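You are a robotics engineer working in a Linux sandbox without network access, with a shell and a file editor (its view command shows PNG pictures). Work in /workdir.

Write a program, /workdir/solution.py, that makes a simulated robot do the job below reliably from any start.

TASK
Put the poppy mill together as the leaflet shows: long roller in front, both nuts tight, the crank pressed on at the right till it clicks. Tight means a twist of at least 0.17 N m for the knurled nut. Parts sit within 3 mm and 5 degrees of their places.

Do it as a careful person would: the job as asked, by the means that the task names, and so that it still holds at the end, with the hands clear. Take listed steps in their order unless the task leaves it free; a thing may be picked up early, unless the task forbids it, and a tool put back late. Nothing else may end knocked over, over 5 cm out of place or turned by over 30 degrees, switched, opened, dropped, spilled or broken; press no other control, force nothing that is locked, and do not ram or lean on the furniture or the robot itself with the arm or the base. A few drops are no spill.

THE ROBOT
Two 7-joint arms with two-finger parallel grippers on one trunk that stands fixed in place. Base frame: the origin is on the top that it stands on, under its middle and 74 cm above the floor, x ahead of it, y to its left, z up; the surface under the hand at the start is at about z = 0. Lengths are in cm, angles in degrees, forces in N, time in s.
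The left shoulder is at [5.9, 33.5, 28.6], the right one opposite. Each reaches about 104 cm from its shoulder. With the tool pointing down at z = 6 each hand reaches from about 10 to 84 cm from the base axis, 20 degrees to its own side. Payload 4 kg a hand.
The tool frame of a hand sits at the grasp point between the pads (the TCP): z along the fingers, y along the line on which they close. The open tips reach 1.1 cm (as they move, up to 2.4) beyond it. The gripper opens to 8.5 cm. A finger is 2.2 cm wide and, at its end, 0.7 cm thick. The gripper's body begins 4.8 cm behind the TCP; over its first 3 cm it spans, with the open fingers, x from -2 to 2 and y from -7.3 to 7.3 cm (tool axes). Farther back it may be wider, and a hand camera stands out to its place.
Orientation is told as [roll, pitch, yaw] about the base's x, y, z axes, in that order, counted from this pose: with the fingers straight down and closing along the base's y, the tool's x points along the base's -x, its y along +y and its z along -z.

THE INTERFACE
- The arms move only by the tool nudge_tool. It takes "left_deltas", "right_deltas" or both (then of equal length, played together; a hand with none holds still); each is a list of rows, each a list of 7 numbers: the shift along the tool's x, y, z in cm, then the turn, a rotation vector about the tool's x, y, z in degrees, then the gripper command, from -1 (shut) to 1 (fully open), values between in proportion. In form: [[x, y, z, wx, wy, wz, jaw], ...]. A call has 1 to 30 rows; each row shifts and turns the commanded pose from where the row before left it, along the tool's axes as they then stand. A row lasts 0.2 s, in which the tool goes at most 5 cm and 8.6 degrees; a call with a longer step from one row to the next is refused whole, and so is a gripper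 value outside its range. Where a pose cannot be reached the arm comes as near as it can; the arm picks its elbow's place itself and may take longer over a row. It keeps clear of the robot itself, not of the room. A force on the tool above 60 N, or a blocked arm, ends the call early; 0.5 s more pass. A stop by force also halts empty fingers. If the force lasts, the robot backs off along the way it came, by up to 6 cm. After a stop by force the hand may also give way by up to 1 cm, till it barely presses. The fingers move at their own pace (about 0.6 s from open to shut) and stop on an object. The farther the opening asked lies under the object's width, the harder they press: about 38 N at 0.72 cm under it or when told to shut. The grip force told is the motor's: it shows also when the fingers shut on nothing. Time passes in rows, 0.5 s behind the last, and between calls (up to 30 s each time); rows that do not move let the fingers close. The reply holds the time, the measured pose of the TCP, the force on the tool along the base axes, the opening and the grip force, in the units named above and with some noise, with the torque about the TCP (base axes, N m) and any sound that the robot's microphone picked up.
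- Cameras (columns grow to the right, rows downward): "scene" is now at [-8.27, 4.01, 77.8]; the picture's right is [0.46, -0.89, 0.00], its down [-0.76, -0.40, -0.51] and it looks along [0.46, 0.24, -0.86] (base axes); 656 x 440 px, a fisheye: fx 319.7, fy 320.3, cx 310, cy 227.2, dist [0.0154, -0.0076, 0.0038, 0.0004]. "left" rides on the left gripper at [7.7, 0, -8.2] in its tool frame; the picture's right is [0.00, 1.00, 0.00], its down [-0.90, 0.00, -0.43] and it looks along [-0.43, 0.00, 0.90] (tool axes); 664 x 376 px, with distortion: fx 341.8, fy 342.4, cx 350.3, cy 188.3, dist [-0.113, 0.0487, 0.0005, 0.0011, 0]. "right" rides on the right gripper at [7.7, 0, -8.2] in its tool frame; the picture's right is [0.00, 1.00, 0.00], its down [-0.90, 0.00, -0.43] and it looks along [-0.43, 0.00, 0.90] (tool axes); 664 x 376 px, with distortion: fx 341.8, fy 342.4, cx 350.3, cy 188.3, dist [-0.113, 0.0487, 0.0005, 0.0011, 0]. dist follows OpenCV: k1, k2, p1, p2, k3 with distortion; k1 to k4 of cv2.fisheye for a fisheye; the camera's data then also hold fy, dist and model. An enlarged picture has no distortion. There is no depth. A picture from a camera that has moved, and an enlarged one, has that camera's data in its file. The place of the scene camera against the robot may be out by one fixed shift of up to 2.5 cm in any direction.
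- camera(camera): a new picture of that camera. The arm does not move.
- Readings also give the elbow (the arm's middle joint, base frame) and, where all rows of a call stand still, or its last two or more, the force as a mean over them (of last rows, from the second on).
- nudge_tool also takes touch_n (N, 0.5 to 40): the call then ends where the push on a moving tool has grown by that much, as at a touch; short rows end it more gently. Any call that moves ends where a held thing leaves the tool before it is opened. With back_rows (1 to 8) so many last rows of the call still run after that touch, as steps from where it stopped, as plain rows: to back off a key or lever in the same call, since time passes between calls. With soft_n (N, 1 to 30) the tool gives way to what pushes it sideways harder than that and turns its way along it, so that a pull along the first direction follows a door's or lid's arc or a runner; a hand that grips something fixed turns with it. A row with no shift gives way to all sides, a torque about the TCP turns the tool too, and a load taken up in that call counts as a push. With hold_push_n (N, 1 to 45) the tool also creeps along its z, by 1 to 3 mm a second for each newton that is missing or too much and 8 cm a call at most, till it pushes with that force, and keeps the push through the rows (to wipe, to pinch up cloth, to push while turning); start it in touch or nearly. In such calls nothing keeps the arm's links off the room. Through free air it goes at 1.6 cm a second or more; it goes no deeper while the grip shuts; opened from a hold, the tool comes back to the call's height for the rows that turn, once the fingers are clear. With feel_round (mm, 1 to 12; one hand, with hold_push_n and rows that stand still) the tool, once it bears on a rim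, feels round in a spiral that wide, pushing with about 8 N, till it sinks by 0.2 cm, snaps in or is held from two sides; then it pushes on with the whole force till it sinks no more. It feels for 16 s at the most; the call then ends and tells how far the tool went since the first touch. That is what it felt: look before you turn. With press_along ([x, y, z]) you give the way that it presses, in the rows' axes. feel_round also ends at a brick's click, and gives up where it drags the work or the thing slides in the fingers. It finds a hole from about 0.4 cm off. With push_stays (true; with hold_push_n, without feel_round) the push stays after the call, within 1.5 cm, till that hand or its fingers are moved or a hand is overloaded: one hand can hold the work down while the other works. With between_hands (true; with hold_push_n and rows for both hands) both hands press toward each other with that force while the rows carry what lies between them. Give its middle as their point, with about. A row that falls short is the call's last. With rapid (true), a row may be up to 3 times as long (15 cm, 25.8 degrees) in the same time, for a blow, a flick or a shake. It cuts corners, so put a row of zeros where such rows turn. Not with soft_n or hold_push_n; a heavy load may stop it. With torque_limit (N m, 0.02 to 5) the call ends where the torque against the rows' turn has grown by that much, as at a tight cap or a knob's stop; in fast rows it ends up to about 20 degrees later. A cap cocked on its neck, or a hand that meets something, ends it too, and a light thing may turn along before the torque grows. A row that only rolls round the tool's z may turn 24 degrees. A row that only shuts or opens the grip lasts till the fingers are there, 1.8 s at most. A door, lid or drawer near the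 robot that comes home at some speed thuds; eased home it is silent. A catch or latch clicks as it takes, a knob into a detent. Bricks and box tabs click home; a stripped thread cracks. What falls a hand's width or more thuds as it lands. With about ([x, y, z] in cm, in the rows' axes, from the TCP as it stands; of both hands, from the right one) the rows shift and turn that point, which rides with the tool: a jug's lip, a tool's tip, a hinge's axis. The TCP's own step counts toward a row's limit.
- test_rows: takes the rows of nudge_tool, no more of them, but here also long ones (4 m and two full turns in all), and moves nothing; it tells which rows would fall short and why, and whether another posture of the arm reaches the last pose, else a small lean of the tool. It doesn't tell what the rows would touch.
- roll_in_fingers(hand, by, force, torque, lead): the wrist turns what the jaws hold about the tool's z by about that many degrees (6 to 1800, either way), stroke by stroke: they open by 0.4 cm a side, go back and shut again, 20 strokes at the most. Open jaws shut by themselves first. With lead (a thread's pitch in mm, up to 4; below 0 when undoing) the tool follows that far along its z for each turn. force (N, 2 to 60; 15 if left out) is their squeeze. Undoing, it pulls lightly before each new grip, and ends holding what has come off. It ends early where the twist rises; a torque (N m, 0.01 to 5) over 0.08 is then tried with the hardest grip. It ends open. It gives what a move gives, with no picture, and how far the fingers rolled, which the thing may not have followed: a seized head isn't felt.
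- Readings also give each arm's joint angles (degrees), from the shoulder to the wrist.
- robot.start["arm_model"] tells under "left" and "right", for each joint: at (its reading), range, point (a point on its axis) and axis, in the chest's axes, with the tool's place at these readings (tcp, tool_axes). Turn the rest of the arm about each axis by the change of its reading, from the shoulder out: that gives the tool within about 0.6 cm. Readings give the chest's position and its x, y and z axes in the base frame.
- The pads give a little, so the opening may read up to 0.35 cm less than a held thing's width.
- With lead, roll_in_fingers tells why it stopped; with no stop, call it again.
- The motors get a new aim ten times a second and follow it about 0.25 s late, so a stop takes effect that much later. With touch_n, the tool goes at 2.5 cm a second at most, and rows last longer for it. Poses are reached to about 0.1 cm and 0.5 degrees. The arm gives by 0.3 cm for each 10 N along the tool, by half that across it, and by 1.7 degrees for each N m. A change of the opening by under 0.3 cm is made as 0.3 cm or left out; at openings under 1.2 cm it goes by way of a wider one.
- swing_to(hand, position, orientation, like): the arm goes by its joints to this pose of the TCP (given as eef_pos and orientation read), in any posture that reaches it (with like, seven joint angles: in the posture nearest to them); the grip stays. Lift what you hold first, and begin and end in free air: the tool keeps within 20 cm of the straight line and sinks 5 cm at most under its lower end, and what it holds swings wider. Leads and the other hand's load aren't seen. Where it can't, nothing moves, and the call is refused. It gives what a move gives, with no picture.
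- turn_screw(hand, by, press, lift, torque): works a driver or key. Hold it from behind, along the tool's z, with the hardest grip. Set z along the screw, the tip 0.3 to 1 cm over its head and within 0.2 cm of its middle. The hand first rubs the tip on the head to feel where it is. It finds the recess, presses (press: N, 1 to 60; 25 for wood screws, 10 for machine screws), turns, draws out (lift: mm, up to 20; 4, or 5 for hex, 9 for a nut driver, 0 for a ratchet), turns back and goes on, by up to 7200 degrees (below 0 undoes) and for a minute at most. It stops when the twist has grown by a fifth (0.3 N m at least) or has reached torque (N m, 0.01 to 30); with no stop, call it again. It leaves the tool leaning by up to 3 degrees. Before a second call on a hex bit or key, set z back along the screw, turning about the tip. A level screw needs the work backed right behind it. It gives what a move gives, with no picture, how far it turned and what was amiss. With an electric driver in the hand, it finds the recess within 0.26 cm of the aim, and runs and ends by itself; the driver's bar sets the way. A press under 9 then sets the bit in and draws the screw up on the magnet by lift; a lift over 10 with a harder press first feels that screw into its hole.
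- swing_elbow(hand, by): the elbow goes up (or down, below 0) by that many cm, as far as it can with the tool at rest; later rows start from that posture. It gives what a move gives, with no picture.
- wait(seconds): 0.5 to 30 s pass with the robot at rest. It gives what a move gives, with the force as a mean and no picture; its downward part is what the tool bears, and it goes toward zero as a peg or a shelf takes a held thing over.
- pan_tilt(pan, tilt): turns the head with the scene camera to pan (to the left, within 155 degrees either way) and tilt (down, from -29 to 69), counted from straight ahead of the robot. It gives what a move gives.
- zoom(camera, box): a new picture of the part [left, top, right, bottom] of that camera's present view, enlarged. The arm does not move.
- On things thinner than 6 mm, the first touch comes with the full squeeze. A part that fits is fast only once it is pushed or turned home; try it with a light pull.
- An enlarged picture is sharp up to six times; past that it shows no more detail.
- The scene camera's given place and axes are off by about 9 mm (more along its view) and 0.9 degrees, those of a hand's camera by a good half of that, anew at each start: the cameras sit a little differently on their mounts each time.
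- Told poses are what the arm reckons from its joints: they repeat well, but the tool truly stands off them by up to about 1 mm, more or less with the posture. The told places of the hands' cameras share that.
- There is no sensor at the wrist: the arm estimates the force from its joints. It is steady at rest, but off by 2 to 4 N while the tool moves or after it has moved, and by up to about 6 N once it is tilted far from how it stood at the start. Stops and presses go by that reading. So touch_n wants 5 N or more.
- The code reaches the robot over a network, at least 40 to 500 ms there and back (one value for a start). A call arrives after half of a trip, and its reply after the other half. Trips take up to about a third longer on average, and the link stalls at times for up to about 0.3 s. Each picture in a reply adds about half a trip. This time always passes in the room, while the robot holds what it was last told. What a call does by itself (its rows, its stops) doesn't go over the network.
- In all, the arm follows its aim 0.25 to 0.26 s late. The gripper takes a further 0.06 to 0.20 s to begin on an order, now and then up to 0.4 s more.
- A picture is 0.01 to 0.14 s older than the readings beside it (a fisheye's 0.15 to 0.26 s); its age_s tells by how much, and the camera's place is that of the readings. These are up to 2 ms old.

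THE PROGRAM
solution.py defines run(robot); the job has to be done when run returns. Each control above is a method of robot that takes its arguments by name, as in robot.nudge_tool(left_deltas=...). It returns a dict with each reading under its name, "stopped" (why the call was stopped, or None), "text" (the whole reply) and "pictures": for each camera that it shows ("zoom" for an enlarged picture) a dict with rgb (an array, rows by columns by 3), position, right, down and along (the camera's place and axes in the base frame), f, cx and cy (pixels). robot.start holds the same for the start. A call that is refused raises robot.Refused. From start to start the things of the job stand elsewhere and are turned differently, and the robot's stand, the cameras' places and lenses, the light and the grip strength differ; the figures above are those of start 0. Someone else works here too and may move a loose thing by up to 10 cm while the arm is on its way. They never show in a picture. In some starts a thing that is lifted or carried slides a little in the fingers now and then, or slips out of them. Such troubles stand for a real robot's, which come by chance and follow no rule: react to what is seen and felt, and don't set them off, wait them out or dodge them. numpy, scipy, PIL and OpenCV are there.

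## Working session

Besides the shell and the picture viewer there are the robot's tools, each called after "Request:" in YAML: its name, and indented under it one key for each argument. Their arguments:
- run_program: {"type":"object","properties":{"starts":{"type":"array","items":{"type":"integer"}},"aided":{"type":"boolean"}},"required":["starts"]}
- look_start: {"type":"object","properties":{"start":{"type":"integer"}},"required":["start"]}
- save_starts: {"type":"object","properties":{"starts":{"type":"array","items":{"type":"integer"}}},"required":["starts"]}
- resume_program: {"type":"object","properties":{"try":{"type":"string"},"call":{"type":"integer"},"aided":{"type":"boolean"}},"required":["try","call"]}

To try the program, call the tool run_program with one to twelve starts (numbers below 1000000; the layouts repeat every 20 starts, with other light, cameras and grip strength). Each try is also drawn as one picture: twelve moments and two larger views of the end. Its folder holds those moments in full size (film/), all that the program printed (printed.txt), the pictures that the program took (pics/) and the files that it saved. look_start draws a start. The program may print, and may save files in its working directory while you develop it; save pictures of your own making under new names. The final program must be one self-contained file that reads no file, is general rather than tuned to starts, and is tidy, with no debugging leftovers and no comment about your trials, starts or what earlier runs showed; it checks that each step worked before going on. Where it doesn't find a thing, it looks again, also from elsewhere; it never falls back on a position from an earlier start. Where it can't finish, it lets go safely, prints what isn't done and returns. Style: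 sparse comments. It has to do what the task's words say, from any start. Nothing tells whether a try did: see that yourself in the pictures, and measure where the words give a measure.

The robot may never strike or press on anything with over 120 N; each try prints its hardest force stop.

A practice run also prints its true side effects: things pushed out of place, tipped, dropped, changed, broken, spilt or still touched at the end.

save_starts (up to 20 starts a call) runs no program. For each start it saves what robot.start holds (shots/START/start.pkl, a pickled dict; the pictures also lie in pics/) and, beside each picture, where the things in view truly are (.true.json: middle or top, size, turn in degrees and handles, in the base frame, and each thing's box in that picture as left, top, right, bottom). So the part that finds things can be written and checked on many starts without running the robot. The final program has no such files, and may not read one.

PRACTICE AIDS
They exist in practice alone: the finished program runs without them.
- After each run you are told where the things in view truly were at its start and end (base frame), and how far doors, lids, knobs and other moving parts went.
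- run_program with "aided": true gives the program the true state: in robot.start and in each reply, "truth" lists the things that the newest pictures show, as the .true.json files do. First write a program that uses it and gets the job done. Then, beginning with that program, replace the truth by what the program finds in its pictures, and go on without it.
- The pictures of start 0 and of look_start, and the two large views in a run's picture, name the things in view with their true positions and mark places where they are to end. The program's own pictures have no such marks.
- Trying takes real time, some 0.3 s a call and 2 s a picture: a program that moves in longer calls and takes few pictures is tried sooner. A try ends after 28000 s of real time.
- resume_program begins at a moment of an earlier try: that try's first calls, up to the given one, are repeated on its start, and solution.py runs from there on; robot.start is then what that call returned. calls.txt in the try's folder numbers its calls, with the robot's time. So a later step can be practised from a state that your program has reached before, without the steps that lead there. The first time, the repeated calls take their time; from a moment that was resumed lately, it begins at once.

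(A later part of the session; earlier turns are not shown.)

```bash
cd /workdir; ls; wc -l src/*.py dev/*.py; cat dev/mk.sh; cat src/a_geom.py src/b_parts.py
```

```text
dev
pics
runs
shots
solution.py
src
start0
   172 src/a_geom.py
   176 src/b_parts.py
   282 src/c_vision.py
   261 src/d_arm.py
   349 src/e_bench.py
   273 src/f_handle.py
   162 src/g_job.py
    21 dev/col0.py
   160 dev/dims.py
    15 dev/e1.py
    23 dev/e2.py
    28 dev/e3.py
    31 dev/e4.py
    18 dev/e5.py
    47 dev/e6.py
    10 dev/e7.py
    40 dev/env.py
    21 dev/g1.py
    45 dev/g2.py
    13 dev/g3.py
    35 dev/g4.py
    25 dev/g5.py
    84 dev/hooks.py
     9 dev/joints.py
    50 dev/lib0.py
    60 dev/main.py
    12 dev/mont.py
    26 dev/r1.py
    20 dev/r2.py
    41 dev/r3.py
    17 dev/r4.py
    12 dev/sh.py
    23 dev/t1.py
    13 dev/x1.py
    17 dev/x2.py
    15 dev/x3.py
  2606 total
#!/bin/bash
# usage: mk.sh UPTO [RESUME] [extra file]
cd /workdir
(cat src/*.py dev/hooks.py; echo "UPTO, RESUME = ${1:-None}, '${2}'"; cat dev/main.py $3) > solution.py
python3 -c "import ast;ast.parse(open('solution.py').read())"
"""Puts the poppy mill together. Lengths are in cm, angles in degrees, poses are 4 x 4 matrices."""
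import collections
import functools
import itertools

import cv2
import numpy as np
from scipy.spatial import ConvexHull, cKDTree
from scipy.spatial.transform import Rotation


# ---------------------------------------------------------------- poses

def pose(shift=(0, 0, 0), turn=(0, 0, 0)):
    T = np.eye(4)
    T[:3, :3] = cv2.Rodrigues(np.radians(np.asarray(turn, float)))[0]
    T[:3, 3] = shift
    return T


def at(x=0.0, y=0.0, z=0.0):
    return pose((x, y, z))


def rot_x(angle):
    return pose(turn=(angle, 0, 0))


def rot_y(angle):
    return pose(turn=(0, angle, 0))


def rot_z(angle):
    return pose(turn=(0, 0, angle))


def inv(T):
    out = np.eye(4)
    out[:3, :3] = T[:3, :3].T
    out[:3, 3] = -T[:3, :3].T @ T[:3, 3]
    return out


def apply(T, points):
    return np.asarray(points, float) @ T[:3, :3].T + T[:3, 3]


def shifted(T, by):
    out = T.copy()
    out[:3, 3] += by
    return out


def turn_of(T):
    return Rotation.from_matrix(T[:3, :3]).as_rotvec(degrees=True)


def apart(A, B):
    return np.linalg.norm(A[:3, 3] - B[:3, 3]), np.linalg.norm(turn_of(inv(A) @ B))


def unit(v):
    return v / np.maximum(np.linalg.norm(v, axis=-1, keepdims=True), 1e-9)


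# ---------------------------------------------------------------- meshes

def rect(x0, x1, y0, y1, z):
    return [(x0, y0, z), (x1, y0, z), (x1, y1, z), (x0, y1, z)]


def loft(rings, colour, place=np.eye(4)):
    return apply(place, np.array(rings, float)), colour


def box(xs, ys, zs, colour):
    return loft([rect(*sorted(xs), *sorted(ys), z) for z in sorted(zs)], colour)


def trunk(profile, colour):
    return loft([rect(-x, x, -y, y, z) for x, y, z in profile], colour)


def lathe(profile, colour, place=np.eye(4), n=24):
    a = np.arange(n) * 2 * np.pi / n
    grow = 2 / (1 + np.cos(np.pi / n))
    return loft([np.c_[grow * r * np.cos(a), grow * r * np.sin(a), np.full(n, z)] for r, z in profile], colour, place)


def prism(outline, ys, colour):
    """An outline in x and z, counterclockwise, drawn out along y."""
    return loft([[(x, y, z) for x, z in outline] for y in sorted(ys, reverse=True)], colour)


class Shape:
    def __init__(self, solids):
        verts, faces, colours, base = [], [], [], 0
        for rings, colour in solids:
            k, n = rings.shape[:2]
            ids = base + np.arange(k * n).reshape(k, n)
            new = [ids[0, ::-1], ids[-1]]
            new += [np.array([ids[i, j], ids[i, (j + 1) % n], ids[i + 1, (j + 1) % n], ids[i + 1, j]])
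                    for i in range(k - 1) for j in range(n)]
            verts.append(rings.reshape(-1, 3))
            faces += new
            colours += [colour] * len(new)
            base += k * n
        self.verts = V = np.vstack(verts)
        self.colours = np.array(colours)
        self.tris = np.array([(f[0], f[i], f[i + 1]) for f in faces for i in range(1, len(f) - 1)])
        self.owner = np.repeat(np.arange(len(faces)), [len(f) - 2 for f in faces])
        span = np.cross(V[self.tris[:, 1]] - V[self.tris[:, 0]], V[self.tris[:, 2]] - V[self.tris[:, 0]])
        total = np.zeros((len(faces), 3))
        np.add.at(total, self.owner, span)
        self.normals = unit(total)
        self.offsets = np.sum(self.normals * V[[f[0] for f in faces]], 1)
        self.areas = np.sum(span * self.normals[self.owner], 1) / 2
        sides = {(f[i - 1], f[i]): k for k, f in enumerate(faces) for i in range(len(f))}
        self.edges = np.array([(a, b, k, sides[b, a]) for (a, b), k in sides.items() if a < b])
        self.sharp = np.sum(self.normals[self.edges[:, 2]] * self.normals[self.edges[:, 3]], 1) < 0.8
        self.middle = (V.min(0) + V.max(0)) / 2
        self.radius = np.linalg.norm(V - self.middle, axis=1).max()
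        self.skins = {}

    def outline(self, eye, step):
        """Evenly spread spots on the edges that face the eye: vertex, vertex, share."""
        front = self.normals @ eye > self.offsets
        a, b, left, right = self.edges.T
        seen = (front[left] != front[right]) | (self.sharp & front[left])
        a, b = a[seen], b[seen]
        length = np.linalg.norm(self.verts[b] - self.verts[a], axis=1)
        ends = np.cumsum(length)
        spots = np.arange(step / 2, ends[-1], step)
        k = np.searchsorted(ends, spots)
        return a[k], b[k], 1 - (ends[k] - spots) / length[k]

    def hides(self, eye, points, slack=0.06):
        out = np.zeros(len(points), bool)
        rays = points - eye
        reach = np.linalg.norm(rays, axis=1)
        near = np.linalg.norm(np.cross(rays, self.middle - eye), axis=1) < self.radius * reach
        front = (self.normals @ eye > self.offsets)[self.owner]
        if not near.any() or not front.any():
            return out
        rays = (rays[near] * (1 - slack / reach[near])[:, None]).astype(np.float32)
        a, b, c = (self.verts[self.tris[front, i]] - eye for i in range(3))
        sign = np.sign(self.areas[front])
        face = self.owner[front]
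        hit = rays @ self.normals[face].T.astype(np.float32) < self.offsets[face] - self.normals[face] @ eye
        for p, q in ((a, b), (b, c), (c, a)):
            hit &= rays @ (np.cross(p, q) * sign[:, None]).T.astype(np.float32) < 0
        out[near] = hit @ sign > 0.5
        return out

    def skin(self, step):
        """Points spread over the surface, and the face of each."""
        if step not in self.skins:
            ends = np.cumsum(np.abs(self.areas))
            k = np.searchsorted(ends, np.arange(step ** 2 / 2, ends[-1], step ** 2))
            k = k[self.areas[k] > 0]
            w = np.arange(len(k))[:, None] * [0.7548777, 0.5698403] % 1
            w = np.where(w.sum(1, keepdims=True) > 1, 1 - w, w)
            a, b, c = (self.verts[self.tris[k, i]] for i in range(3))
            self.skins[step] = a + (b - a) * w[:, :1] + (c - a) * w[:, 1:], self.owner[k]
        return self.skins[step]

    def cloud(self):
        step = max(0.5, self.radius / 20)
        ends = self.verts[self.edges[self.sharp, :2]]
        rims = [np.linspace(a, b, int(np.linalg.norm(b - a) / (0.6 * step)) + 1, endpoint=False) for a, b in ends]
        return np.vstack([self.skin(step)[0], self.verts] + rims)


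# ---------------------------------------------------------------- the mill and its parts
# The body's frame lies on the table under its middle: x to its back, y to its left.

FLOOR, WALL_TOP, SLOT_X, AXLE_Z, STUD_Y, STUD_TOP, LEDGE_Z = 1.15, 12.17, 1.86, 9.57, 5.7, 14.05, 11.53
KEEPER_LEG, KEEPER_TOP, HOPPER_TOP, COVER_LIP, AXLE_END, CRANK_SEAT = 2.04, 3.2, 8.45, 0.79, 9.0, 7.35
KEEPER_Z, NUT_Z, SCUTTLE_X, PITCH, TIGHT = 10.18, 13.38, -0.38, 0.1, 0.27
ALONG_Y = rot_x(-90)
Z = np.array([0.0, 0.0, 1.0])


def slotted_wall(half, foot, top, slot_x, slot_z, ys):
    outline = [(-half, foot), (half, foot), (half, top)]
    for x in (slot_x, -slot_x):
        outline += [(x + 0.65, top), (x + 0.45, top - 0.2), (x + 0.45, slot_z),
                    (x - 0.45, slot_z), (x - 0.45, top - 0.2), (x - 0.65, top)]
    return prism(outline + [(-half, top)], ys, "wood")


def body_solids():
    solids = [box((-6.8, 6.8), (-7, 7), (0, FLOOR), "wood"), box((5.6, 6.8), (-4, 4), (FLOOR, 6.5), "wood")]
    for y in (1, -1):
        solids += [slotted_wall(6.8, FLOOR, WALL_TOP, SLOT_X, AXLE_Z - 0.4, (4 * y, 7 * y)),
                   lathe([(0.3, WALL_TOP), (0.3, STUD_TOP - 0.1), (0.2, STUD_TOP)], "steel", at(y=STUD_Y * y), 12),
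                   box((-1.15, 1.15), (7 * y, 9.16 * y), (0, 0.27), "steel")]
        for x in (1, -1):
            solids += [box((4.46 * x, 6.8 * x), (2.84 * y, 4 * y), (10.38, LEDGE_Z), "steel"),
                       box((6.16 * x, 6.8 * x), (2.84 * y, 4 * y), (LEDGE_Z, 12.42), "steel")]
    return solids


def roller_solids(end):
    return [lathe([(1.65, -3.9), (1.8, -3.75), (1.8, 3.75), (1.65, 3.9)], "stone", ALONG_Y, 36),
            lathe([(0.4, 3.9), (0.4, 6.1), (0.3, 6.2)], "steel", ALONG_Y, 12),
            lathe([(0.3, -end), (0.4, 0.1 - end), (0.4, -3.9)], "steel", ALONG_Y, 12)]


def keeper_solids():
    legs = [prism([(x - 0.27, 0), (x + 0.27, 0), (x + 0.39, 0.16), (x + 0.39, KEEPER_LEG), (x - 0.39, KEEPER_LEG),
                   (x - 0.39, 0.16)], (-1.19, 1.19), "black") for x in (SLOT_X, -SLOT_X)]
    return legs + [box((-3.38, 3.38), (-1.19, 1.19), (KEEPER_LEG, KEEPER_TOP), "black"),
                   lathe([(0.35, KEEPER_LEG - 0.001), (0.35, KEEPER_TOP + 0.001)], "black", n=16)]


def tip_reach(opening):
    return np.sqrt(5.715 ** 2 - (opening / 2 - 0.59) ** 2) - 3.19


def pinches(spot, across, width, depths, cost=0.0):
    """Grips that close along one line, from all round it: tool pose in the part's frame, width, cost."""
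    across = np.array(across, float)
    first = np.cross(across, [1, 0, 0] if abs(across[2]) > 0.9 else [0, 0, 1])
    out = []
    for sign, angle, (rank, depth) in itertools.product((1, -1), range(0, 360, 15), enumerate(depths)):
        z = apply(pose(turn=across * angle), unit(first))
        G = np.eye(4)
        G[:3, :3] = np.c_[np.cross(sign * across, z), sign * across, z]
        G[:3, 3] = spot + z * (depth - tip_reach(width))
        out.append((G, width, cost + 0.6 * rank))
    return out


def round_pinches(spot, width, depths, step, cost=0.0):
    return [grip for a in np.radians(np.arange(0, 180, step))
            for grip in pinches(spot, (np.cos(a), np.sin(a), 0), width, depths, cost)]


class Kind:
    """turns: how many turns about z look alike. lies: the ways it can lie on the table, the usual ones first."""

    def __init__(self, solids, colour, turns=1, lies=(np.eye(4),), usual=1, grips=(), perch=None):
        self.shape, self.colour, self.turns, self.usual, self.grips = Shape(solids), colour, turns, usual, list(grips)
        self.lies = [shifted(T, -apply(T, self.shape.middle) * [1, 1, 0] - Z * apply(T, self.shape.verts)[:, 2].min())
                     for T in lies]
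        self.alike, self.on_table = [rot_z(360 * k / turns) for k in range(turns)], self.lies
        if perch:
            self.lies = [at(z=perch)] + self.lies
            self.alike = [rot_y(angle) @ T for angle in range(0, 360, 15) for T in self.alike]

    def slants(self):
        """Tilts about its middle, some 30 degrees apart, for a part that has fallen on something."""
        heights = np.linspace(1, -1, 150)
        turns, ups = 2.39996 * np.arange(150), []
        for up in np.c_[np.sqrt(1 - heights ** 2)[:, None] * np.c_[np.cos(turns), np.sin(turns)], heights]:
            if all(other @ S[:3, :3] @ up < 0.87 for other in ups for S in self.alike):
                ups.append(up)
        return [pose(turn=Rotation.align_vectors(Z, up)[0].as_rotvec(degrees=True)) @ at(*-self.shape.middle) for up in ups]


UP, OVER, SIDE, END = np.eye(4), rot_x(180), rot_x(90), rot_y(90)
ROLLER_GRIPS = pinches((0, 0, 0), (1, 0, 0), 3.6, (0.9, 0.6))
KINDS = {
    "body": Kind(body_solids(), "wood"),
    "leaflet": Kind([prism([(-9.65, 0), (-9.3, 0), (4.2, 26.35), (3.85, 26.5)], (-21, 21), "paper"),
                     box((-9.2, 9.65), (-21, 21), (0, 0.3), "paper")], "paper"),
    "rest": Kind([box((-6.2, 6.2), (-5.6, 5.6), (0, 0.45), "wood")]
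                 + [slotted_wall(6.2, 0.45, 3.15, 3.6, 2.38, (4.2 * y, 5.6 * y)) for y in (1, -1)], "wood", 2),
    "scuttle": Kind(
        [trunk([(5.94, 3.78, 0), (5.94, 3.78, 4.9), (5.52, 3.41, 4.9), (5.52, 3.41, 0.42)], "walnut"),
         lathe([(0.56, 0), (0.56, 0.76), (0.95, 1.14), (0.95, 2.08), (0.77, 2.21)], "brass",
               at(-5.94, 0, 2.77) @ rot_y(-90), 16)],
        "walnut", 1, (UP, SIDE, rot_x(-90), OVER, END),
        grips=pinches((-5.77, 0, 4.4), (1, 0, 0), 0.45, (0.45,)) + pinches((0, 0, 3.2), (0, 1, 0), 7.7, (0.9,), 0.5)
        + pinches((5.77, 0, 3.7), (1, 0, 0), 0.45, (0.8,), 1)
        + [g for y in (1, -1) for g in pinches((-0.5, 3.62 * y, 3.7), (0, 1, 0), 0.45, (0.8,), 1)]),
    "long roller": Kind(roller_solids(AXLE_END), "stone", 1, grips=ROLLER_GRIPS, perch=2.78),
    "short roller": Kind(roller_solids(6.2), "stone", 2, grips=ROLLER_GRIPS, perch=2.78),
    "keeper": Kind(keeper_solids(), "black", 2, (UP, SIDE, OVER, rot_y(60.5), END),
                   grips=pinches((0, 0, 2.7), (0, 1, 0), 2.4, (0.5, 0.3))
                   + pinches((0, 0, 2.7), (1, 0, 0), 6.8, (0.5, 0.3), 1.5)),
    "nut": Kind([lathe([(0.32, 0.6), (0.32, 0), (0.8, 0), (0.8, 0.4), (1.24, 0.4), (1.24, 1.55), (0.32, 1.55), (0.32, 0.9)],
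                       "brass")],
                "brass", 24, (UP, SIDE, OVER),
                grips=round_pinches((0, 0, 1), 2.45, (0.7, 0.45), 15) + round_pinches((0, 0, 0.6), 2.45, (0.45,), 15, 1)),
    "crank": Kind(
        [lathe([(0.42, 1.5), (0.42, 0), (1.08, 0), (1.08, 2.05), (0.93, 2.19)], "red"),
         box((0.89, 7.56), (-0.76, 0.76), (0.02, 0.54), "red"),
         lathe([(0.58, 0.54), (0.99, 1.51), (0.99, 5.53), (0.68, 5.79)], "wood", at(6.69))],
        "red", 1, (rot_x(89), rot_x(-89), UP), 3,
        grips=pinches((0, 0, 1.8), (1, 0, 0), 2.2, (0.85, 0.6)) + pinches((0, 0, 1.3), (1, 0, 0), 2.2, (0.6,))
        + pinches((0, 0, 1.3), (0, 1, 0), 2.2, (0.9, 0.6)) + pinches((0, 0, 1.8), (0, 1, 0), 2.2, (0.85,), 0.3)),
    "hopper": Kind(
        [trunk([(5.94, 3.88, 0), (5.94, 3.88, 0.38)], "steel"),
         trunk([(1.56, 3.88, 0.38), (5.59, 3.88, 7.28), (5.59, 3.88, HOPPER_TOP), (5.29, 3.58, HOPPER_TOP),
                (5.29, 3.58, 7.25), (1.27, 3.56, 0.4)], "steel")],
        "steel", 2, (UP, SIDE, OVER, rot_y(87.6)),
        grips=pinches((0, 0, 7.2), (0, 1, 0), 7.8, (1.1,))
        + [g for y in (1, -1) for g in pinches((0, 3.73 * y, 7.2), (0, 1, 0), 0.3, (0.9,), 1)]),
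    "cover": Kind(
        [trunk([(5.15, 3.45, 0), (5.15, 3.45, COVER_LIP)], "wood"), trunk([(5.8, 4.1, COVER_LIP), (5.8, 4.1, 1.23)], "wood"),
         lathe([(0.81, 1.23), (1.09, 1.94), (1.09, 3.15), (0.8, 3.47)], "wood")],
        "wood", 2, (UP, rot_x(146), rot_y(156)), grips=round_pinches((0, 0, 2.55), 2.2, (1.0, 0.7), 15)),
}
AXLE_STUB = Shape([lathe([(0.3, -AXLE_END), (0.4, 0.1 - AXLE_END), (0.4, -6.6)], "steel", ALONG_Y, 12)])
PARTS = {name: KINDS[name.rstrip(" 12")] for name in (
    "body", "leaflet", "scuttle", "crank", "long roller", "short roller", "rest", "cover", "hopper", "nut 1", "nut 2",
    "keeper 1", "keeper 2")}


# ---------------------------------------------------------------- the robot's shape

UPPER_ARM, FOREARM, WRIST = 42.08, 31.43, 30.95
POST = [lathe([(4.7, 0), (4.7, 4.6)], "black"), box((-3.5, 3.5), (-3.5, 3.5), (4.6, 9), "black"),
        box((-9, 7.6), (-2.9, 2.9), (9, 10.9), "black"),
        loft([rect(-2.8, 1.2, -2, 2, 10.9), rect(-12, -8, -2, 2, 45)], "black")]
COLUMN = [(4.7, 0), (4.7, 20), (6.5, 24), (6.5, 35)]
UPPER_ARM_SHAPE = Shape([lathe([(7, 0), (6.5, UPPER_ARM + 5)], "paper", n=12)])
FOREARM_SHAPE = Shape([lathe([(6, 0), (5, FOREARM + 4)], "paper", n=12)])


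def pad_shapes(opening):
    """The pads, and a sleeve over the part of them that the knuckles may hide."""
    tip, y = tip_reach(opening), opening / 2
    outline = [(-1.1, tip - 3.74), (1.1, tip - 3.74), (1.1, tip - 0.44), (0.97, tip - 0.13), (0.66, tip),
               (-0.66, tip), (-0.97, tip - 0.13), (-1.1, tip - 0.44)]
    pads = [prism(outline, (s * (y + a), s * (y + b)), "black") for s in (1, -1) for a, b in ((0, 0.153), (0.153, 0.667))]
    sleeves = [box((-1.3, 1.05), (s * (y - 0.1), s * (y + 0.8)), (tip - 4, tip - 2.5), "black") for s in (1, -1)]
    return Shape(pads), Shape(sleeves)


def hand_boxes(opening):
    """Rows of x, y and z limits in the tool's frame, for the half with y above 0; the finger comes first."""
    tip, y = tip_reach(opening), opening / 2
    return np.array([
        (-0.8, 0.8, y, y + 0.7, tip - 0.3, tip), (-1.1, 1.1, y, y + 0.7, tip - 3.75, tip - 0.25),
        (-0.75, 0.75, y + 0.7, y + 1.35, tip - 3.4, tip - 0.6), (-1.4, 1.4, y + 0.2, y + 1.5, tip - 5.2, tip - 3.3),
        (-1.4, 1.4, y + 1.5, y + 3.2, tip - 5.4, tip - 3.8), (-2, 2, 0.3, max(y + 3.2, 5.3), -6, tip - 5.2),
        (-2, 2, 0, 7.3, -8.5, -4.8), (-3.8, 3.8, 0, 3.8, -22, -8.5), (-6.1, -3.7, 0, 1.9, -11.6, -7.4),
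        (3.7, 9.8, 0, 1.5, -12.5, -7.6), (3.7, 8.2, 0, 4.7, -16.6, -13.4), (-4.5, 4.5, 0, 4.5, -34, -22)])


@functools.lru_cache(64)
def hand_shape(opening, boxes=None):
    return Shape([box(b[0:2], s * b[2:4], b[4:6], "black") for b in hand_boxes(opening)[:boxes] for s in (1, -1)])
```

```bash
cd /workdir; cat src/c_vision.py
```

```text
# ---------------------------------------------------------------- pictures

# Brightness, redness and blueness against the table's, as logarithms: least and most.
COLOURS = {
    "table": ((-0.9, 0.6), (-0.12, 0.14), (-0.08, 0.07)),
    "wood": ((-0.9, 0.7), (0.42, 0.78), (-0.5, -0.17)),
    "walnut": ((-1.7, 0.1), (0.37, 0.85), (-0.43, -0.03)),
    "brass": ((-1.2, 0.6), (0.15, 0.8), (-1.3, -0.45)),
    "black": ((-1.8, -0.1), (0.12, 0.45), (-0.1, 0.1)),
    "red": ((-1.3, 0.3), (0.9, 1.7), (-0.18, 0.05)),
    "stone": ((-0.7, 0.7), (0.27, 0.54), (-0.2, 0.03)),
    "paper": ((-0.3, 1.0), (0.23, 0.5), (-0.2, 0.03)),
    "steel": ((-1.5, 0.9), (0.0, 0.55), (-0.24, 0.05)),
    "glare": ((0.55, 2.0), (0.15, 0.6), (-1.3, 0.03)),
}
SHINY = ("brass", "steel")
ON_TABLE = (1, 1, 0.05, 0.01, 0.01, 8)
Match = collections.namedtuple("Match", "score share spots")


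class Guess:
    """A pose, and by how much it may be off along and about its parent's axes."""

    def __init__(self, T, spread):
        self.T, self.prior, self.spread = T.copy(), T.copy(), np.array(spread, float)

    def offset(self):
        return np.r_[self.T[:3, 3] - self.prior[:3, 3], turn_of(self.T @ inv(self.prior))]

    def move(self, step):
        self.T = pose(self.T[:3, 3] + step[:3], step[3:]) @ at(*-self.T[:3, 3]) @ self.T


class Camera:
    def __init__(self, name, spread):
        self.name, self.fix, self.table = name, Guess(np.eye(4), spread), None


def told_pose(picture):
    T = at(*picture["position"])
    T[:3, :3] = Rotation.from_matrix(np.array([picture[k] for k in ("right", "down", "along")]).T).as_matrix()
    return T


def lookup(image, uv):
    uv = np.ascontiguousarray(uv, np.float32)
    return cv2.remap(image, uv, None, cv2.INTER_LINEAR, borderMode=cv2.BORDER_REPLICATE)


class View:
    def __init__(self, picture, camera, tool=None):
        self.rgb, self.camera, self.tool, self.told = picture["rgb"], camera, tool, told_pose(picture)
        self.f, self.centre = picture["f"], np.array([picture["cx"], picture["cy"]])
        self.values, self.maps = self.rgb.astype(np.float32) + 12, {}
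        sparse = np.log(self.values[::5, ::5]).reshape(-1, 3)
        green = (sparse[:, 1] > sparse[:, 0] + 0.14) & (sparse[:, 2] > sparse[:, 0] + 0.05)
        if green.mean() > 0.2 or camera.table is None:
            camera.table = np.median(sparse[green] if green.any() else sparse, axis=0)
        self.table = camera.table

    @property
    def T(self):
        return self.told @ self.camera.fix.T

    def pixels(self, q):
        return q[..., :2] / np.maximum(q[..., 2:], 0.1) * self.f + self.centre

    def project(self, points):
        return self.pixels(apply(inv(self.T), points))

    def holds(self, uv):
        return np.all((uv > 4) & (uv < np.array(self.rgb.shape[1::-1]) - 5), axis=-1)

    def smooth(self, sigma):
        if ("smooth", sigma) not in self.maps:
            self.maps["smooth", sigma] = cv2.GaussianBlur(self.values, (0, 0), sigma)
        return self.maps["smooth", sigma]

    def chance(self, colour):
        if "tint" not in self.maps:
            r, g, b = cv2.split(np.log(self.smooth(1.2)) - self.table)
            self.maps["tint"] = (r + g + b) / 3, r - g, b - g
        if colour not in self.maps:
            off = sum((np.maximum(np.maximum(low - t, t - high), 0) / soft) ** 2
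                      for t, (low, high), soft in zip(self.maps["tint"], COLOURS[colour], (0.2, 0.05, 0.04)))
            self.maps[colour] = np.exp(-off / 2)
            if colour in SHINY:
                self.maps[colour] = np.maximum(self.maps[colour], 0.8 * self.chance("glare"))
        return self.maps[colour]

    def grain(self, sigma):
        """Cosine and sine of twice the edges' normal, spread out by sigma pixels."""
        if "grain" not in self.maps:
            x, y = (cv2.Sobel(np.log(self.smooth(1.2)), cv2.CV_32F, *d, scale=1 / 8) for d in ((1, 0), (0, 1)))
            xx, yy, xy = (x * x).sum(2), (y * y).sum(2), (x * y).sum(2)
            self.maps["grain"] = np.dstack([xx - yy, 2 * xy]) / (xx + yy + 0.03 ** 2)[..., None]
        spread = cv2.GaussianBlur(self.maps["grain"], (0, 0), sigma) * max(1, sigma / 1.5)
        return spread / np.maximum(np.hypot(spread[..., 0], spread[..., 1]), 1)[..., None]

    def sees(self, points, others):
        eye = self.T[:3, 3]
        seen = self.holds(self.project(points))
        for shape, T in others:
            if seen.any():
                seen[seen] = ~shape.hides(apply(inv(T), eye), apply(inv(T), points[seen]))
        return seen

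    def edge_spots(self, shape, T, others, step):
        """Spots on the part's edges that are in sight and the edges' ways there, in its own frame."""
        a, b, share = shape.outline(apply(inv(T), self.T[:3, 3]), step)
        span = shape.verts[b] - shape.verts[a]
        spots = shape.verts[a] + span * share[:, None]
        seen = self.sees(apply(T, spots), [(shape, T)] + others)
        return spots[seen], unit(span[seen])

    def skin_spots(self, shape, T, others, step):
        spots, faces = shape.skin(step)
        seen = self.sees(apply(T, spots), [(shape, T)] + others)
        rays = unit(apply(inv(T), self.T[:3, 3]) - spots[seen])
        weight = np.maximum(np.sum(rays * shape.normals[faces[seen]], 1), 1e-3)
        return spots[seen], shape.colours[faces[seen]], weight

    def normals(self, M, spots, ways):
        q = apply(M, spots)
        uv = self.pixels(q)
        along = unit(self.pixels(apply(M, spots + 0.01 * ways)) - uv)
        return q, uv, along[:, ::-1] * [1, -1]

    def edges_near(self, uv, normal, sigma):
        """How far along each normal the picture's edges lie, and how strong they are."""
        step = max(0.5, sigma / 4)
        offsets = np.arange(-np.ceil(3 * sigma / step) - 2, np.ceil(3 * sigma / step) + 3) * step
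        blur = max(0.75, round(sigma / 2.5) / 2)
        lines = uv[:, None] + offsets[:, None] * normal[:, None]
        along = normal[:, None, ::-1] * [2, -2]
        profile = sum(lookup(self.smooth(blur), lines + k * along) for k in (-1, 0, 1))
        profile /= profile.mean(1, keepdims=True)
        slope = np.linalg.norm(profile[:, 2:] - profile[:, :-2], axis=2) / (2 * step) * max(1, blur)
        left, mid, right = slope[:, :-2], slope[:, 1:-1], slope[:, 2:]
        peak = (mid > left) & (mid >= right)
        where = offsets[2:-2] + step * peak * 0.5 * (left - right) / np.minimum(left - 2 * mid + right, -1e-9)
        return where, peak * mid


def adjust(terms, free, widths):
    """Moves the free guesses till the models' edges lie on the pictures'.
    A term is a view, a shape, its guess, whether the hand holds it, and what may hide it."""
    slot = {id(guess): np.arange(6 * k, 6 * k + 6) for k, guess in enumerate(free)}
    firm = np.concatenate([guess.spread ** -2.0 for guess in free])
    for width in widths:
        spots = [view.edge_spots(shape, (view.tool if held else np.eye(4)) @ guess.T, others, shape.radius / 25)
                 for view, shape, guess, held, others in terms]
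        for _ in range(3):
            H, g = np.diag(firm), -firm * np.concatenate([guess.offset() for guess in free])
            for (view, _, guess, held, _), (P, ways) in zip(terms, spots):
                if len(P) < 8:
                    continue
                parent = inv(view.T) @ (view.tool if held else np.eye(4))
                q, uv, normal = view.normals(parent @ guess.T, P, ways)
                sigma = max(1.2, width * view.f / np.median(q[:, 2]))
                where, slope = view.edges_near(uv, normal, sigma)
                pull = slope ** 2.5 / (slope ** 2 + 0.05 ** 2) * np.exp(-0.5 * (where / sigma) ** 2)
                total = pull.sum(1)
                miss = (pull * where).sum(1) / (total + 1e-9)
                weight = total / (total + 0.1) / (2 * sigma) ** 2
                G = np.c_[normal, -np.sum(normal * q[:, :2], 1) / q[:, 2]] * view.f / q[:, 2:]
                Gp = G @ parent[:3, :3]
                blocks = [(guess, np.c_[Gp, np.radians(np.cross(P @ guess.T[:3, :3].T, Gp))]),
                          (view.camera.fix, -np.c_[G, np.radians(np.cross(q, G))])]
                blocks = [(slot[id(owner)], J) for owner, J in blocks if id(owner) in slot]
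                k, J = np.concatenate([b[0] for b in blocks]), np.hstack([b[1] for b in blocks])
                H[np.ix_(k, k)] += J.T @ (J * weight[:, None])
                g[k] += J.T @ (weight * miss)
            step = 1.4 * np.linalg.solve(H, g)
            for guess in free:
                guess.move(step[slot[id(guess)]])


def match(view, shape, T, others):
    """How well the picture shows the shape there, from 0 to 1, and how much of it is in sight."""
    P, ways = view.edge_spots(shape, T, others, shape.radius / 25)
    spots, colours, weight = view.skin_spots(shape, T, others, shape.radius / 12)
    if len(P) < 12 or len(spots) < 6:
        return Match(0.0, 0.0, 0)
    q, uv, normal = view.normals(inv(view.T) @ T, P, ways)
    sigma = max(1.2, 0.006 * shape.radius * view.f / np.median(q[:, 2]))
    where, slope = view.edges_near(uv, normal, sigma)
    edges = np.max(slope ** 2 / (slope ** 2 + 0.015 ** 2) * np.exp(-0.5 * (where / sigma) ** 2), axis=1).mean()
    uv = view.project(apply(T, spots))[None]
    tint = sum(np.sum((weight * lookup(view.chance(c), uv)[0])[colours == c]) for c in set(colours)) / weight.sum()
    whole = len(shape.outline(apply(inv(T), view.T[:3, 3]), shape.radius / 25)[0])
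    bare = max(len(view.edge_spots(shape, T, [], shape.radius / 25)[0]), 0.4 * whole)
    return Match(float(edges * tint), len(P) / bare, len(P))


def cover_mask(view, others):
    mask = np.zeros(view.rgb.shape[:2], np.uint8)
    for shape, T in others:
        q = apply(inv(view.T) @ T, shape.verts)
        for tri in view.pixels(q)[shape.tris[(q[shape.tris, 2] > 1).all(1)]]:
            cv2.fillConvexPoly(mask, np.round(tri).astype(np.int32), 1)
    return cv2.dilate(mask, np.ones((5, 5), np.uint8)) > 0


def search(view, kind, lies, area, others, most=7, turn=10):
    """Likely poses of a part that lies on the table; area tells for points whether it may be there."""
    shape, C = kind.shape, view.T
    step = np.clip(shape.radius / 10, 0.35, 1.5)
    grid = np.stack(np.meshgrid(np.arange(-10, 100, step), np.arange(-75, 75, step), [0.0]), -1).reshape(-1, 3)
    grid = grid[area(grid)]
    middle = grid + [0, 0, apply(lies[0], shape.middle)[2]]
    uv = view.project(middle)
    inside = view.holds(uv)
    if not inside.any():
        return []
    grid, uv = grid[inside], uv[inside].astype(int)
    distance = np.median(apply(inv(C), middle[inside])[:, 2])
    scale, free = view.f / distance, ~cover_mask(view, others)
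    tints = {c: view.chance(c) * free * (1 - (c == "steel") * view.chance("table")) for c in set(shape.colours)}
    side = int(shape.radius * scale) | 1
    grid = grid[cv2.blur(tints[kind.colour], (side, side))[uv[:, 1], uv[:, 0]] > 0.07]
    grain = view.grain(0.6 * step * scale) * free[..., None]
    tints = {c: np.where(free, t, np.float32(0.3)) for c, t in tints.items()}
    tiles = np.floor(grid[:, :2] / (distance / 4)) @ [1, 1000]
    found = []
    for tile in np.unique(tiles):
        spots = grid[tiles == tile]
        centre = spots[np.argmin(np.linalg.norm(spots - spots.mean(0), axis=1))]
        moves = ((spots - centre) @ C[:3, :3])[:, None].astype(np.float32)
        for lie in lies:
            turns = kind.turns if abs(lie[2, 2]) > 0.99 else 1
            for yaw in np.arange(0, 360 / turns, turn if turns < 10 else 360):
                T = at(*centre) @ rot_z(yaw) @ lie
                P, ways = view.edge_spots(shape, T, [], shape.radius / 6)
                S, colours, weight = view.skin_spots(shape, T, [], shape.radius / 6)
                if len(P) < 8 or len(S) < 4:
                    continue
                q, _, normal = view.normals(inv(C) @ T, P, ways)
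                double = np.c_[normal[:, 0] ** 2 - normal[:, 1] ** 2, 2 * normal[:, 0] * normal[:, 1]]
                score = lookup(grain, view.pixels(q + moves)).reshape(len(spots), -1) @ double.ravel() / len(P)
                for c in set(colours):
                    mine = colours == c
                    q = apply(inv(C) @ T, S[mine])
                    score += 0.6 * lookup(tints[c], view.pixels(q + moves)) @ weight[mine] / weight.sum()
                for _ in range(2):
                    k = np.argmax(score)
                    found.append((score[k], shifted(T, spots[k] - centre)))
                    score[np.linalg.norm(spots - spots[k], axis=1) < shape.radius] = -1
    best = []
    for score, T in sorted(found, key=lambda f: -f[0])[:200]:
        if len(best) < most and all(d > 3 * step or a > 25 for d, a in (apart(T, other) for other in best)):
            best.append(T)
    return best


def settle(looks, shape, T, spread, wide=1.0):
    """Fits a shape to some views, each with what hides things in it: weight of evidence, score, share seen, pose."""
    guess = Guess(T, spread)
    widths = np.clip(shape.radius / 10, 0.35, 1.5) * np.array([0.9 * wide, 0.5 * wide, 0.3, 0.15])
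    adjust([(view, shape, guess, False, others) for view, others in looks], [guess], widths)
    score, share, spots = np.array([match(view, shape, guess.T, others) for view, others in looks]).T
    return (score - 0.3) @ spots, score @ share / (share.sum() + 1e-9), share.mean(), guess.T


def find(view, kind, lies, area, others, spread=ON_TABLE):
    """The best match of a part on the table: score, pose."""
    fits = [settle([(view, others)], kind.shape, T, spread) for T in search(view, kind, lies, area, others)]
    return max([(score * min(1, share / 0.6), T) for _, score, share, T in fits], key=lambda f: f[0], default=(0.0, None))


def mosaic(raw, zooms, f=800.0, size=(1640, 1180), centre=(820, 640)):
    """One picture without distortion from the fisheye's and its enlarged parts."""
    lens = np.array([[raw["f"], 0, raw["cx"]], [0, raw["fy"], raw["cy"]], [0, 0, 1]])
    flat = np.array([[f, 0, centre[0]], [0, f, centre[1]], [0, 0, 1]])
    rgb = cv2.fisheye.undistortImage(raw["rgb"], lens, np.array(raw["dist"]), Knew=flat, new_size=size)
    for zoom in zooms:
        k = f / zoom["f"]
        warp = np.array([[k, 0, centre[0] - k * zoom["cx"]], [0, k, centre[1] - k * zoom["cy"]]])
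        cv2.warpAffine(zoom["rgb"], warp, size, rgb, cv2.INTER_LINEAR, cv2.BORDER_TRANSPARENT)
    return {**raw, "rgb": rgb, "f": f, "cx": centre[0], "cy": centre[1]}
```

```bash
cd /workdir; cat src/d_arm.py
```

```text
# ---------------------------------------------------------------- the arms

DOWN = rot_y(180)
SHUT = 0.0


class Trouble(Exception):
    """A step didn't go as it should."""


def dot(a, b):
    return np.sum(a * b, -1)


def angle_about(axis, a, b):
    return np.degrees(np.arctan2(dot(np.cross(a, b), axis), dot(a, b)))


def tilt_of(T):
    return np.degrees(np.arccos(np.clip(-T[..., 2, 2], -1, 1)))


def pointing(start, end):
    return pose(start, Rotation.align_vectors(end - start, Z)[0].as_rotvec(degrees=True))


def line(A, B, step=2.0, turn=6.0):
    """Poses on the straight way from A to B, without A."""
    distance, angle = apart(A, B)
    n = int(max(distance / step, angle / turn)) + 1
    shift, spin = (B[:3, 3] - A[:3, 3]) / n, turn_of(inv(A) @ B) / n
    return [shifted(A @ pose(turn=spin * k), shift * k) for k in range(1, n + 1)]


class Arm:
    def __init__(self, robot, side):
        self.robot, self.side = robot, side
        joints = robot.start["arm_model"][side]["point"]
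        self.shoulder = np.array([joints[0][0], joints[0][1], joints[1][2]]) + robot.start["chest position"]
        self.read(robot.start)
        self.asked, self.held, self.hold, self.way_out = self.opening, None, None, []
        self.parked = self.slipped = False
        self.camera = Camera(side, [0.5] * 3 + [0.5] * 3)
        self.lens = robot.start["pictures"][side]
        self.mount = inv(self.T) @ told_pose(self.lens)

    def read(self, reply):
        value = {key: np.array(reply[f"{self.side}_{key}"], float)
                 for key in ("eef_pos", "orientation", "opening", "ft_force", "elbow")}
        self.T = at(*value["eef_pos"])
        self.T[:3, :3] = Rotation.from_euler("xyz", value["orientation"], degrees=True).as_matrix() @ DOWN[:3, :3]
        self.opening, self.force, self.elbow = float(value["opening"]), value["ft_force"], value["elbow"]
        return reply

    def links(self, wrist, tool):
        """With the elbow up: its place, the wrist's axis, and how far the joints are from their limits."""
        span = wrist - self.shoulder
        reach, out = np.linalg.norm(span, axis=-1), unit(span)
        across = unit(np.cross(Z, out))
        foot = ((UPPER_ARM ** 2 - FOREARM ** 2 + reach ** 2) / (2 * reach))[..., None]
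        elbow = self.shoulder + out * foot + np.cross(out, across) * np.sqrt(np.maximum(UPPER_ARM ** 2 - foot ** 2, 0))
        fore = unit(wrist - elbow)
        hinge = unit(np.cross(fore, tool))
        bend = np.degrees(np.arccos(np.clip(dot(fore, tool), -1, 1)))
        lean = np.degrees(np.arcsin(np.clip(dot(elbow - self.shoulder, np.cross(across, Z)) / UPPER_ARM, -1, 1)))
        play = [3 * (reach - 25.5), 4 * (72.5 - reach), 3 * (lean - 5), 114 - bend, bend - 8, 150 - np.abs(angle_about(fore, across, hinge))]
        return elbow, hinge, np.min(play, axis=0)

    def posture(self, T):
        """Elbow, wrist, the hand's roll and the play left to the joints' limits, for one pose or many."""
        tool = T[..., :3, 2]
        wrist = T[..., :3, 3] - WRIST * tool
        elbow, hinge, play = self.links(wrist, tool)
        roll = angle_about(tool, hinge, T[..., :3, 1]) % 360
        return elbow, wrist, roll, np.minimum(play, 160 - np.abs(roll - 180))

    def settings(self, T):
        """The wrist's bearing, distance and height from the shoulder, the tool's direction, the hand's roll."""
        _, wrist, roll, _ = self.posture(T)
        x, y, _ = wrist - self.shoulder
        return np.r_[np.arctan2(y, x), np.hypot(x, y), wrist[2], T[:3, 2], roll]

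    def pose_for(self, settings):
        s = np.asarray(settings, float)
        wrist = np.stack([self.shoulder[0] + s[..., 1] * np.cos(s[..., 0]),
                          self.shoulder[1] + s[..., 1] * np.sin(s[..., 0]), s[..., 2]], -1)
        tool, roll = unit(s[..., 3:6]), np.radians(s[..., 6:])
        hinge = self.links(wrist, tool)[1]
        y = hinge * np.cos(roll) + np.cross(tool, hinge) * np.sin(roll)
        T = np.zeros(s.shape[:-1] + (4, 4))
        T[..., :3, :] = np.stack([np.cross(y, tool), y, tool, wrist + WRIST * tool], -1)
        T[..., 3, 3] = 1
        return T

    def sweep(self, A, B, step=3.5, turn=7.5):
        """Poses from A to B round the shoulder, so that the last joint keeps off its stop."""
        a, b = self.settings(A), self.settings(B)
        fine = self.pose_for(np.linspace(a, b, 100))
        moved = np.linalg.norm(np.diff(fine[:, :3, 3], axis=0), axis=1)
        turned = np.degrees(np.arccos(np.clip((np.sum(fine[:-1, :3, :3] * fine[1:, :3, :3], (1, 2)) - 1) / 2, -1, 1)))
        effort = np.r_[0, np.cumsum(np.maximum(moved / step, turned / turn) + 1e-9)]
        marks = np.linspace(0, effort[-1], int(effort[-1]) + 2)[1:]
        return list(self.pose_for(a + np.interp(marks, effort, np.linspace(0, 1, 100))[:, None] * (b - a)))

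    def solids(self):
        wrist = self.T[:3, 3] - WRIST * self.T[:3, 2]
        return [(UPPER_ARM_SHAPE, pointing(self.shoulder, self.elbow)), (FOREARM_SHAPE, pointing(self.elbow, wrist)),
                (hand_shape(round(self.opening, 1)), self.T)]

    def rows(self, path):
        jaw = float(np.clip(self.asked / 4.26 - 1, -1, 1))
        steps = [inv(A) @ B for A, B in zip([self.T] + path, path)]
        return [[*map(float, D[:3, 3]), *map(float, turn_of(D)), jaw] for D in steps]

    def can_follow(self, path):
        keep = np.unique(np.linspace(-1, len(path) - 1, 30).astype(int)[1:].clip(0))
        try:
            reply = self.robot.test_rows(**{f"{self.side}_deltas": self.rows([path[k] for k in keep])})
        except self.robot.Refused:
            return False
        return not any("fall short" in key for key in reply)

    def nudge(self, path, **options):
        self.parked = False
        reply = self.read(self.robot.nudge_tool(**{f"{self.side}_deltas": self.rows(path)}, **options))
        if self.held and ("left the tool" in (reply["stopped"] or "") or self.opening < 0.03):
            self.slipped = True
            raise Trouble(f"the {self.held} slipped out of the fingers")
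        return reply

    def follow(self, path):
        for part in np.array_split(np.arange(len(path)), len(path) // 30 + 1):
            reply = self.nudge([path[k] for k in part])
            distance, angle = apart(self.T, path[part[-1]])
            if reply["stopped"] or distance > 1 or angle > 4:
                raise Trouble(f"the {self.side} arm was held up: {reply['stopped'] or 'out of reach'}")

    def raise_elbow(self):
        top = self.posture(self.T)[0]
        if np.linalg.norm(top - self.elbow) > 7 and top[2] - self.elbow[2] > 0.5:
            self.read(self.robot.swing_elbow(hand=self.side, by=float(top[2] - self.elbow[2] + 0.5)))

    def go(self, T, step=2.0):
        self.follow(line(self.T, T, step))

    def feel(self, T, force=8.0, step=0.4):
        """Goes toward T till it touches something; tells how far short of T it stopped."""
        distance = apart(self.T, T)[0]
        way = unit(T[:3, 3] - self.T[:3, 3])
        self.nudge(line(self.T, T, max(step, distance / 29)), touch_n=force)
        return float(way @ (T[:3, 3] - self.T[:3, 3]))

    def roll(self, by, torque):
        """Screws on what is between the fingers; tells whether the twist reached the torque."""
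        reply = self.read(self.robot.roll_in_fingers(hand=self.side, by=float(by), torque=torque, lead=10 * PITCH))
        self.asked = self.opening
        return "torque asked" in (reply["stopped"] or "")

    def set_jaws(self, opening):
        self.asked = opening
        self.nudge([self.T])

    def picture(self, points=None):
        """An enlarged picture that takes in the points, or else all that the hand's camera sees."""
        lens = self.lens
        size = np.array(lens["rgb"].shape[1::-1])
        low, high = np.zeros(2), size
        if points is not None:
            q = apply(inv(self.T @ self.mount @ self.camera.fix.T), points)
            rays = np.c_[np.clip(q[:, :2] / np.maximum(q[:, 2:], 1), -1.2, 1.2), np.ones(len(q))]
            matrix = np.array([[lens["f"], 0, lens["cx"]], [0, lens["fy"], lens["cy"]], [0, 0, 1]])
            uv = cv2.projectPoints(rays, np.zeros(3), np.zeros(3), matrix, np.array(lens["dist"], float))[0][:, 0]
            uv = np.clip(uv, 0, size)
            half = size * np.clip(np.max(np.ptp(uv, axis=0) / size), 0.25, 1) / 2
            middle = np.clip((uv.min(0) + uv.max(0)) / 2, half, size - half)
            low, high = middle - half, middle + half
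        shot = self.robot.zoom(camera=self.side, box=[int(round(v)) for v in (*low, *high)])["pictures"]["zoom"]
        self.T = told_pose(shot) @ inv(self.mount)
        return View(shot, self.camera, self.T)


# ---------------------------------------------------------------- keeping clear

FAR = 3.0


def box_gap(points, boxes):
    q = np.c_[points[:, 0], np.abs(points[:, 1]), points[:, 2]]
    low, high = boxes[:, ::2], boxes[:, 1::2]
    q = q[np.all((q > low.min(0) - FAR) & (q < high.max(0) + FAR), axis=1)][:, None].astype(np.float32)
    if not len(q):
        return FAR
    out = np.maximum(np.maximum(low.astype(np.float32) - q, q - high.astype(np.float32)), 0)
    return min(FAR, float(np.sqrt(np.min(np.einsum("ijk,ijk->ij", out, out)))))


class Room:
    """Things, and planes such as the table and the wall, that an arm has to keep clear of."""

    def __init__(self, things, planes):
        self.points = np.vstack([apply(T, shape.cloud) for shape, T in things] + [[0, 0, -99]])
        self.tree, self.planes = cKDTree(self.points), np.array(planes, float).reshape(-1, 4)

    def plane_gap(self, points):
        return np.min(points @ self.planes[:, :3].T + self.planes[:, 3], initial=99)

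    def gap(self, points, radius=0.0):
        points = np.reshape(points, (-1, 3))
        near = self.tree.query(points, distance_upper_bound=FAR + radius)[0].min()
        return min(FAR, near - radius, self.plane_gap(points) - radius)

    def hand_gap(self, T, opening):
        corners = apply(T, hand_shape(round(opening, 1)).verts)
        return min(self.plane_gap(corners), box_gap(apply(inv(T), self.points), hand_boxes(opening)))

    def arm_gap(self, arm, T):
        elbow, wrist, _, _ = arm.posture(T)
        joints = np.vstack([np.linspace(elbow, wrist, 7), wrist + 6 * T[:3, 2]])
        return self.gap(joints, 6.0)

    def whole_gap(self, arm, T):
        gaps = [self.hand_gap(T, max(arm.opening, arm.asked)), self.arm_gap(arm, T)]
        if arm.held:
            gaps.append(self.gap(apply(T @ arm.hold, PARTS[arm.held].shape.cloud[::3])))
        return min(gaps)


def detours(arm, A, B):
    """Ways from A to B as lists of legs, the plain ones first."""
    yield [arm.sweep(A, B)]
    ends = []
    for back, height in itertools.product((0, 8), range(12, 50, 6)):
        a, b = (shifted(T, Z * max(0, height - T[2, 3])) for T in (A @ at(z=-back), B @ at(z=-back)))
        ends.append((a, b))
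        yield [line(A, a, 3), arm.sweep(a, b), line(b, B, 3)]
    random = np.random.default_rng(1)
    for _ in range(80):
        a, b = (ends[random.integers(len(ends))][k] if random.random() < 0.7 else T for k, T in enumerate((A, B)))
        mean = (arm.settings(a) + arm.settings(b)) / 2
        via = arm.pose_for([mean[0] + random.normal(0, 0.4), random.uniform(32, 58), random.uniform(45, 72),
                            *random.normal(-Z, 0.2), np.clip(mean[6] + random.normal(0, 40), 40, 320)])
        yield [line(A, a, 3), arm.sweep(a, via), arm.sweep(via, b), line(b, B, 3)]


def route(arm, goal, room):
    ends = [(T, 0.6 * room.whole_gap(arm, T) - 0.05, min(0, arm.posture(T)[3] - 1)) for T in (arm.T, goal)]
    for legs in detours(arm, arm.T, goal):
        legs = [leg for leg, A in zip(legs, [arm.T] + [leg[-1] for leg in legs]) if max(apart(A, leg[-1])) > 0.01]
        path = sum(legs, [])
        if not path:
            return []
        if arm.posture(np.array(path))[3].min() < min(play for _, _, play in ends):
            continue
        needs = [min([2.2] + [gap + 0.15 * np.linalg.norm(T[:2, 3] - E[:2, 3]) + 0.02 * abs(T[2, 3] - E[2, 3])
                              for E, gap, _ in ends]) for T in path]
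        order = sorted(range(len(path)), key=lambda k: k * 0.618 % 1)
        if all(room.whole_gap(arm, path[k]) >= needs[k] for k in order) and arm.can_follow(path):
            return legs
    return None
```

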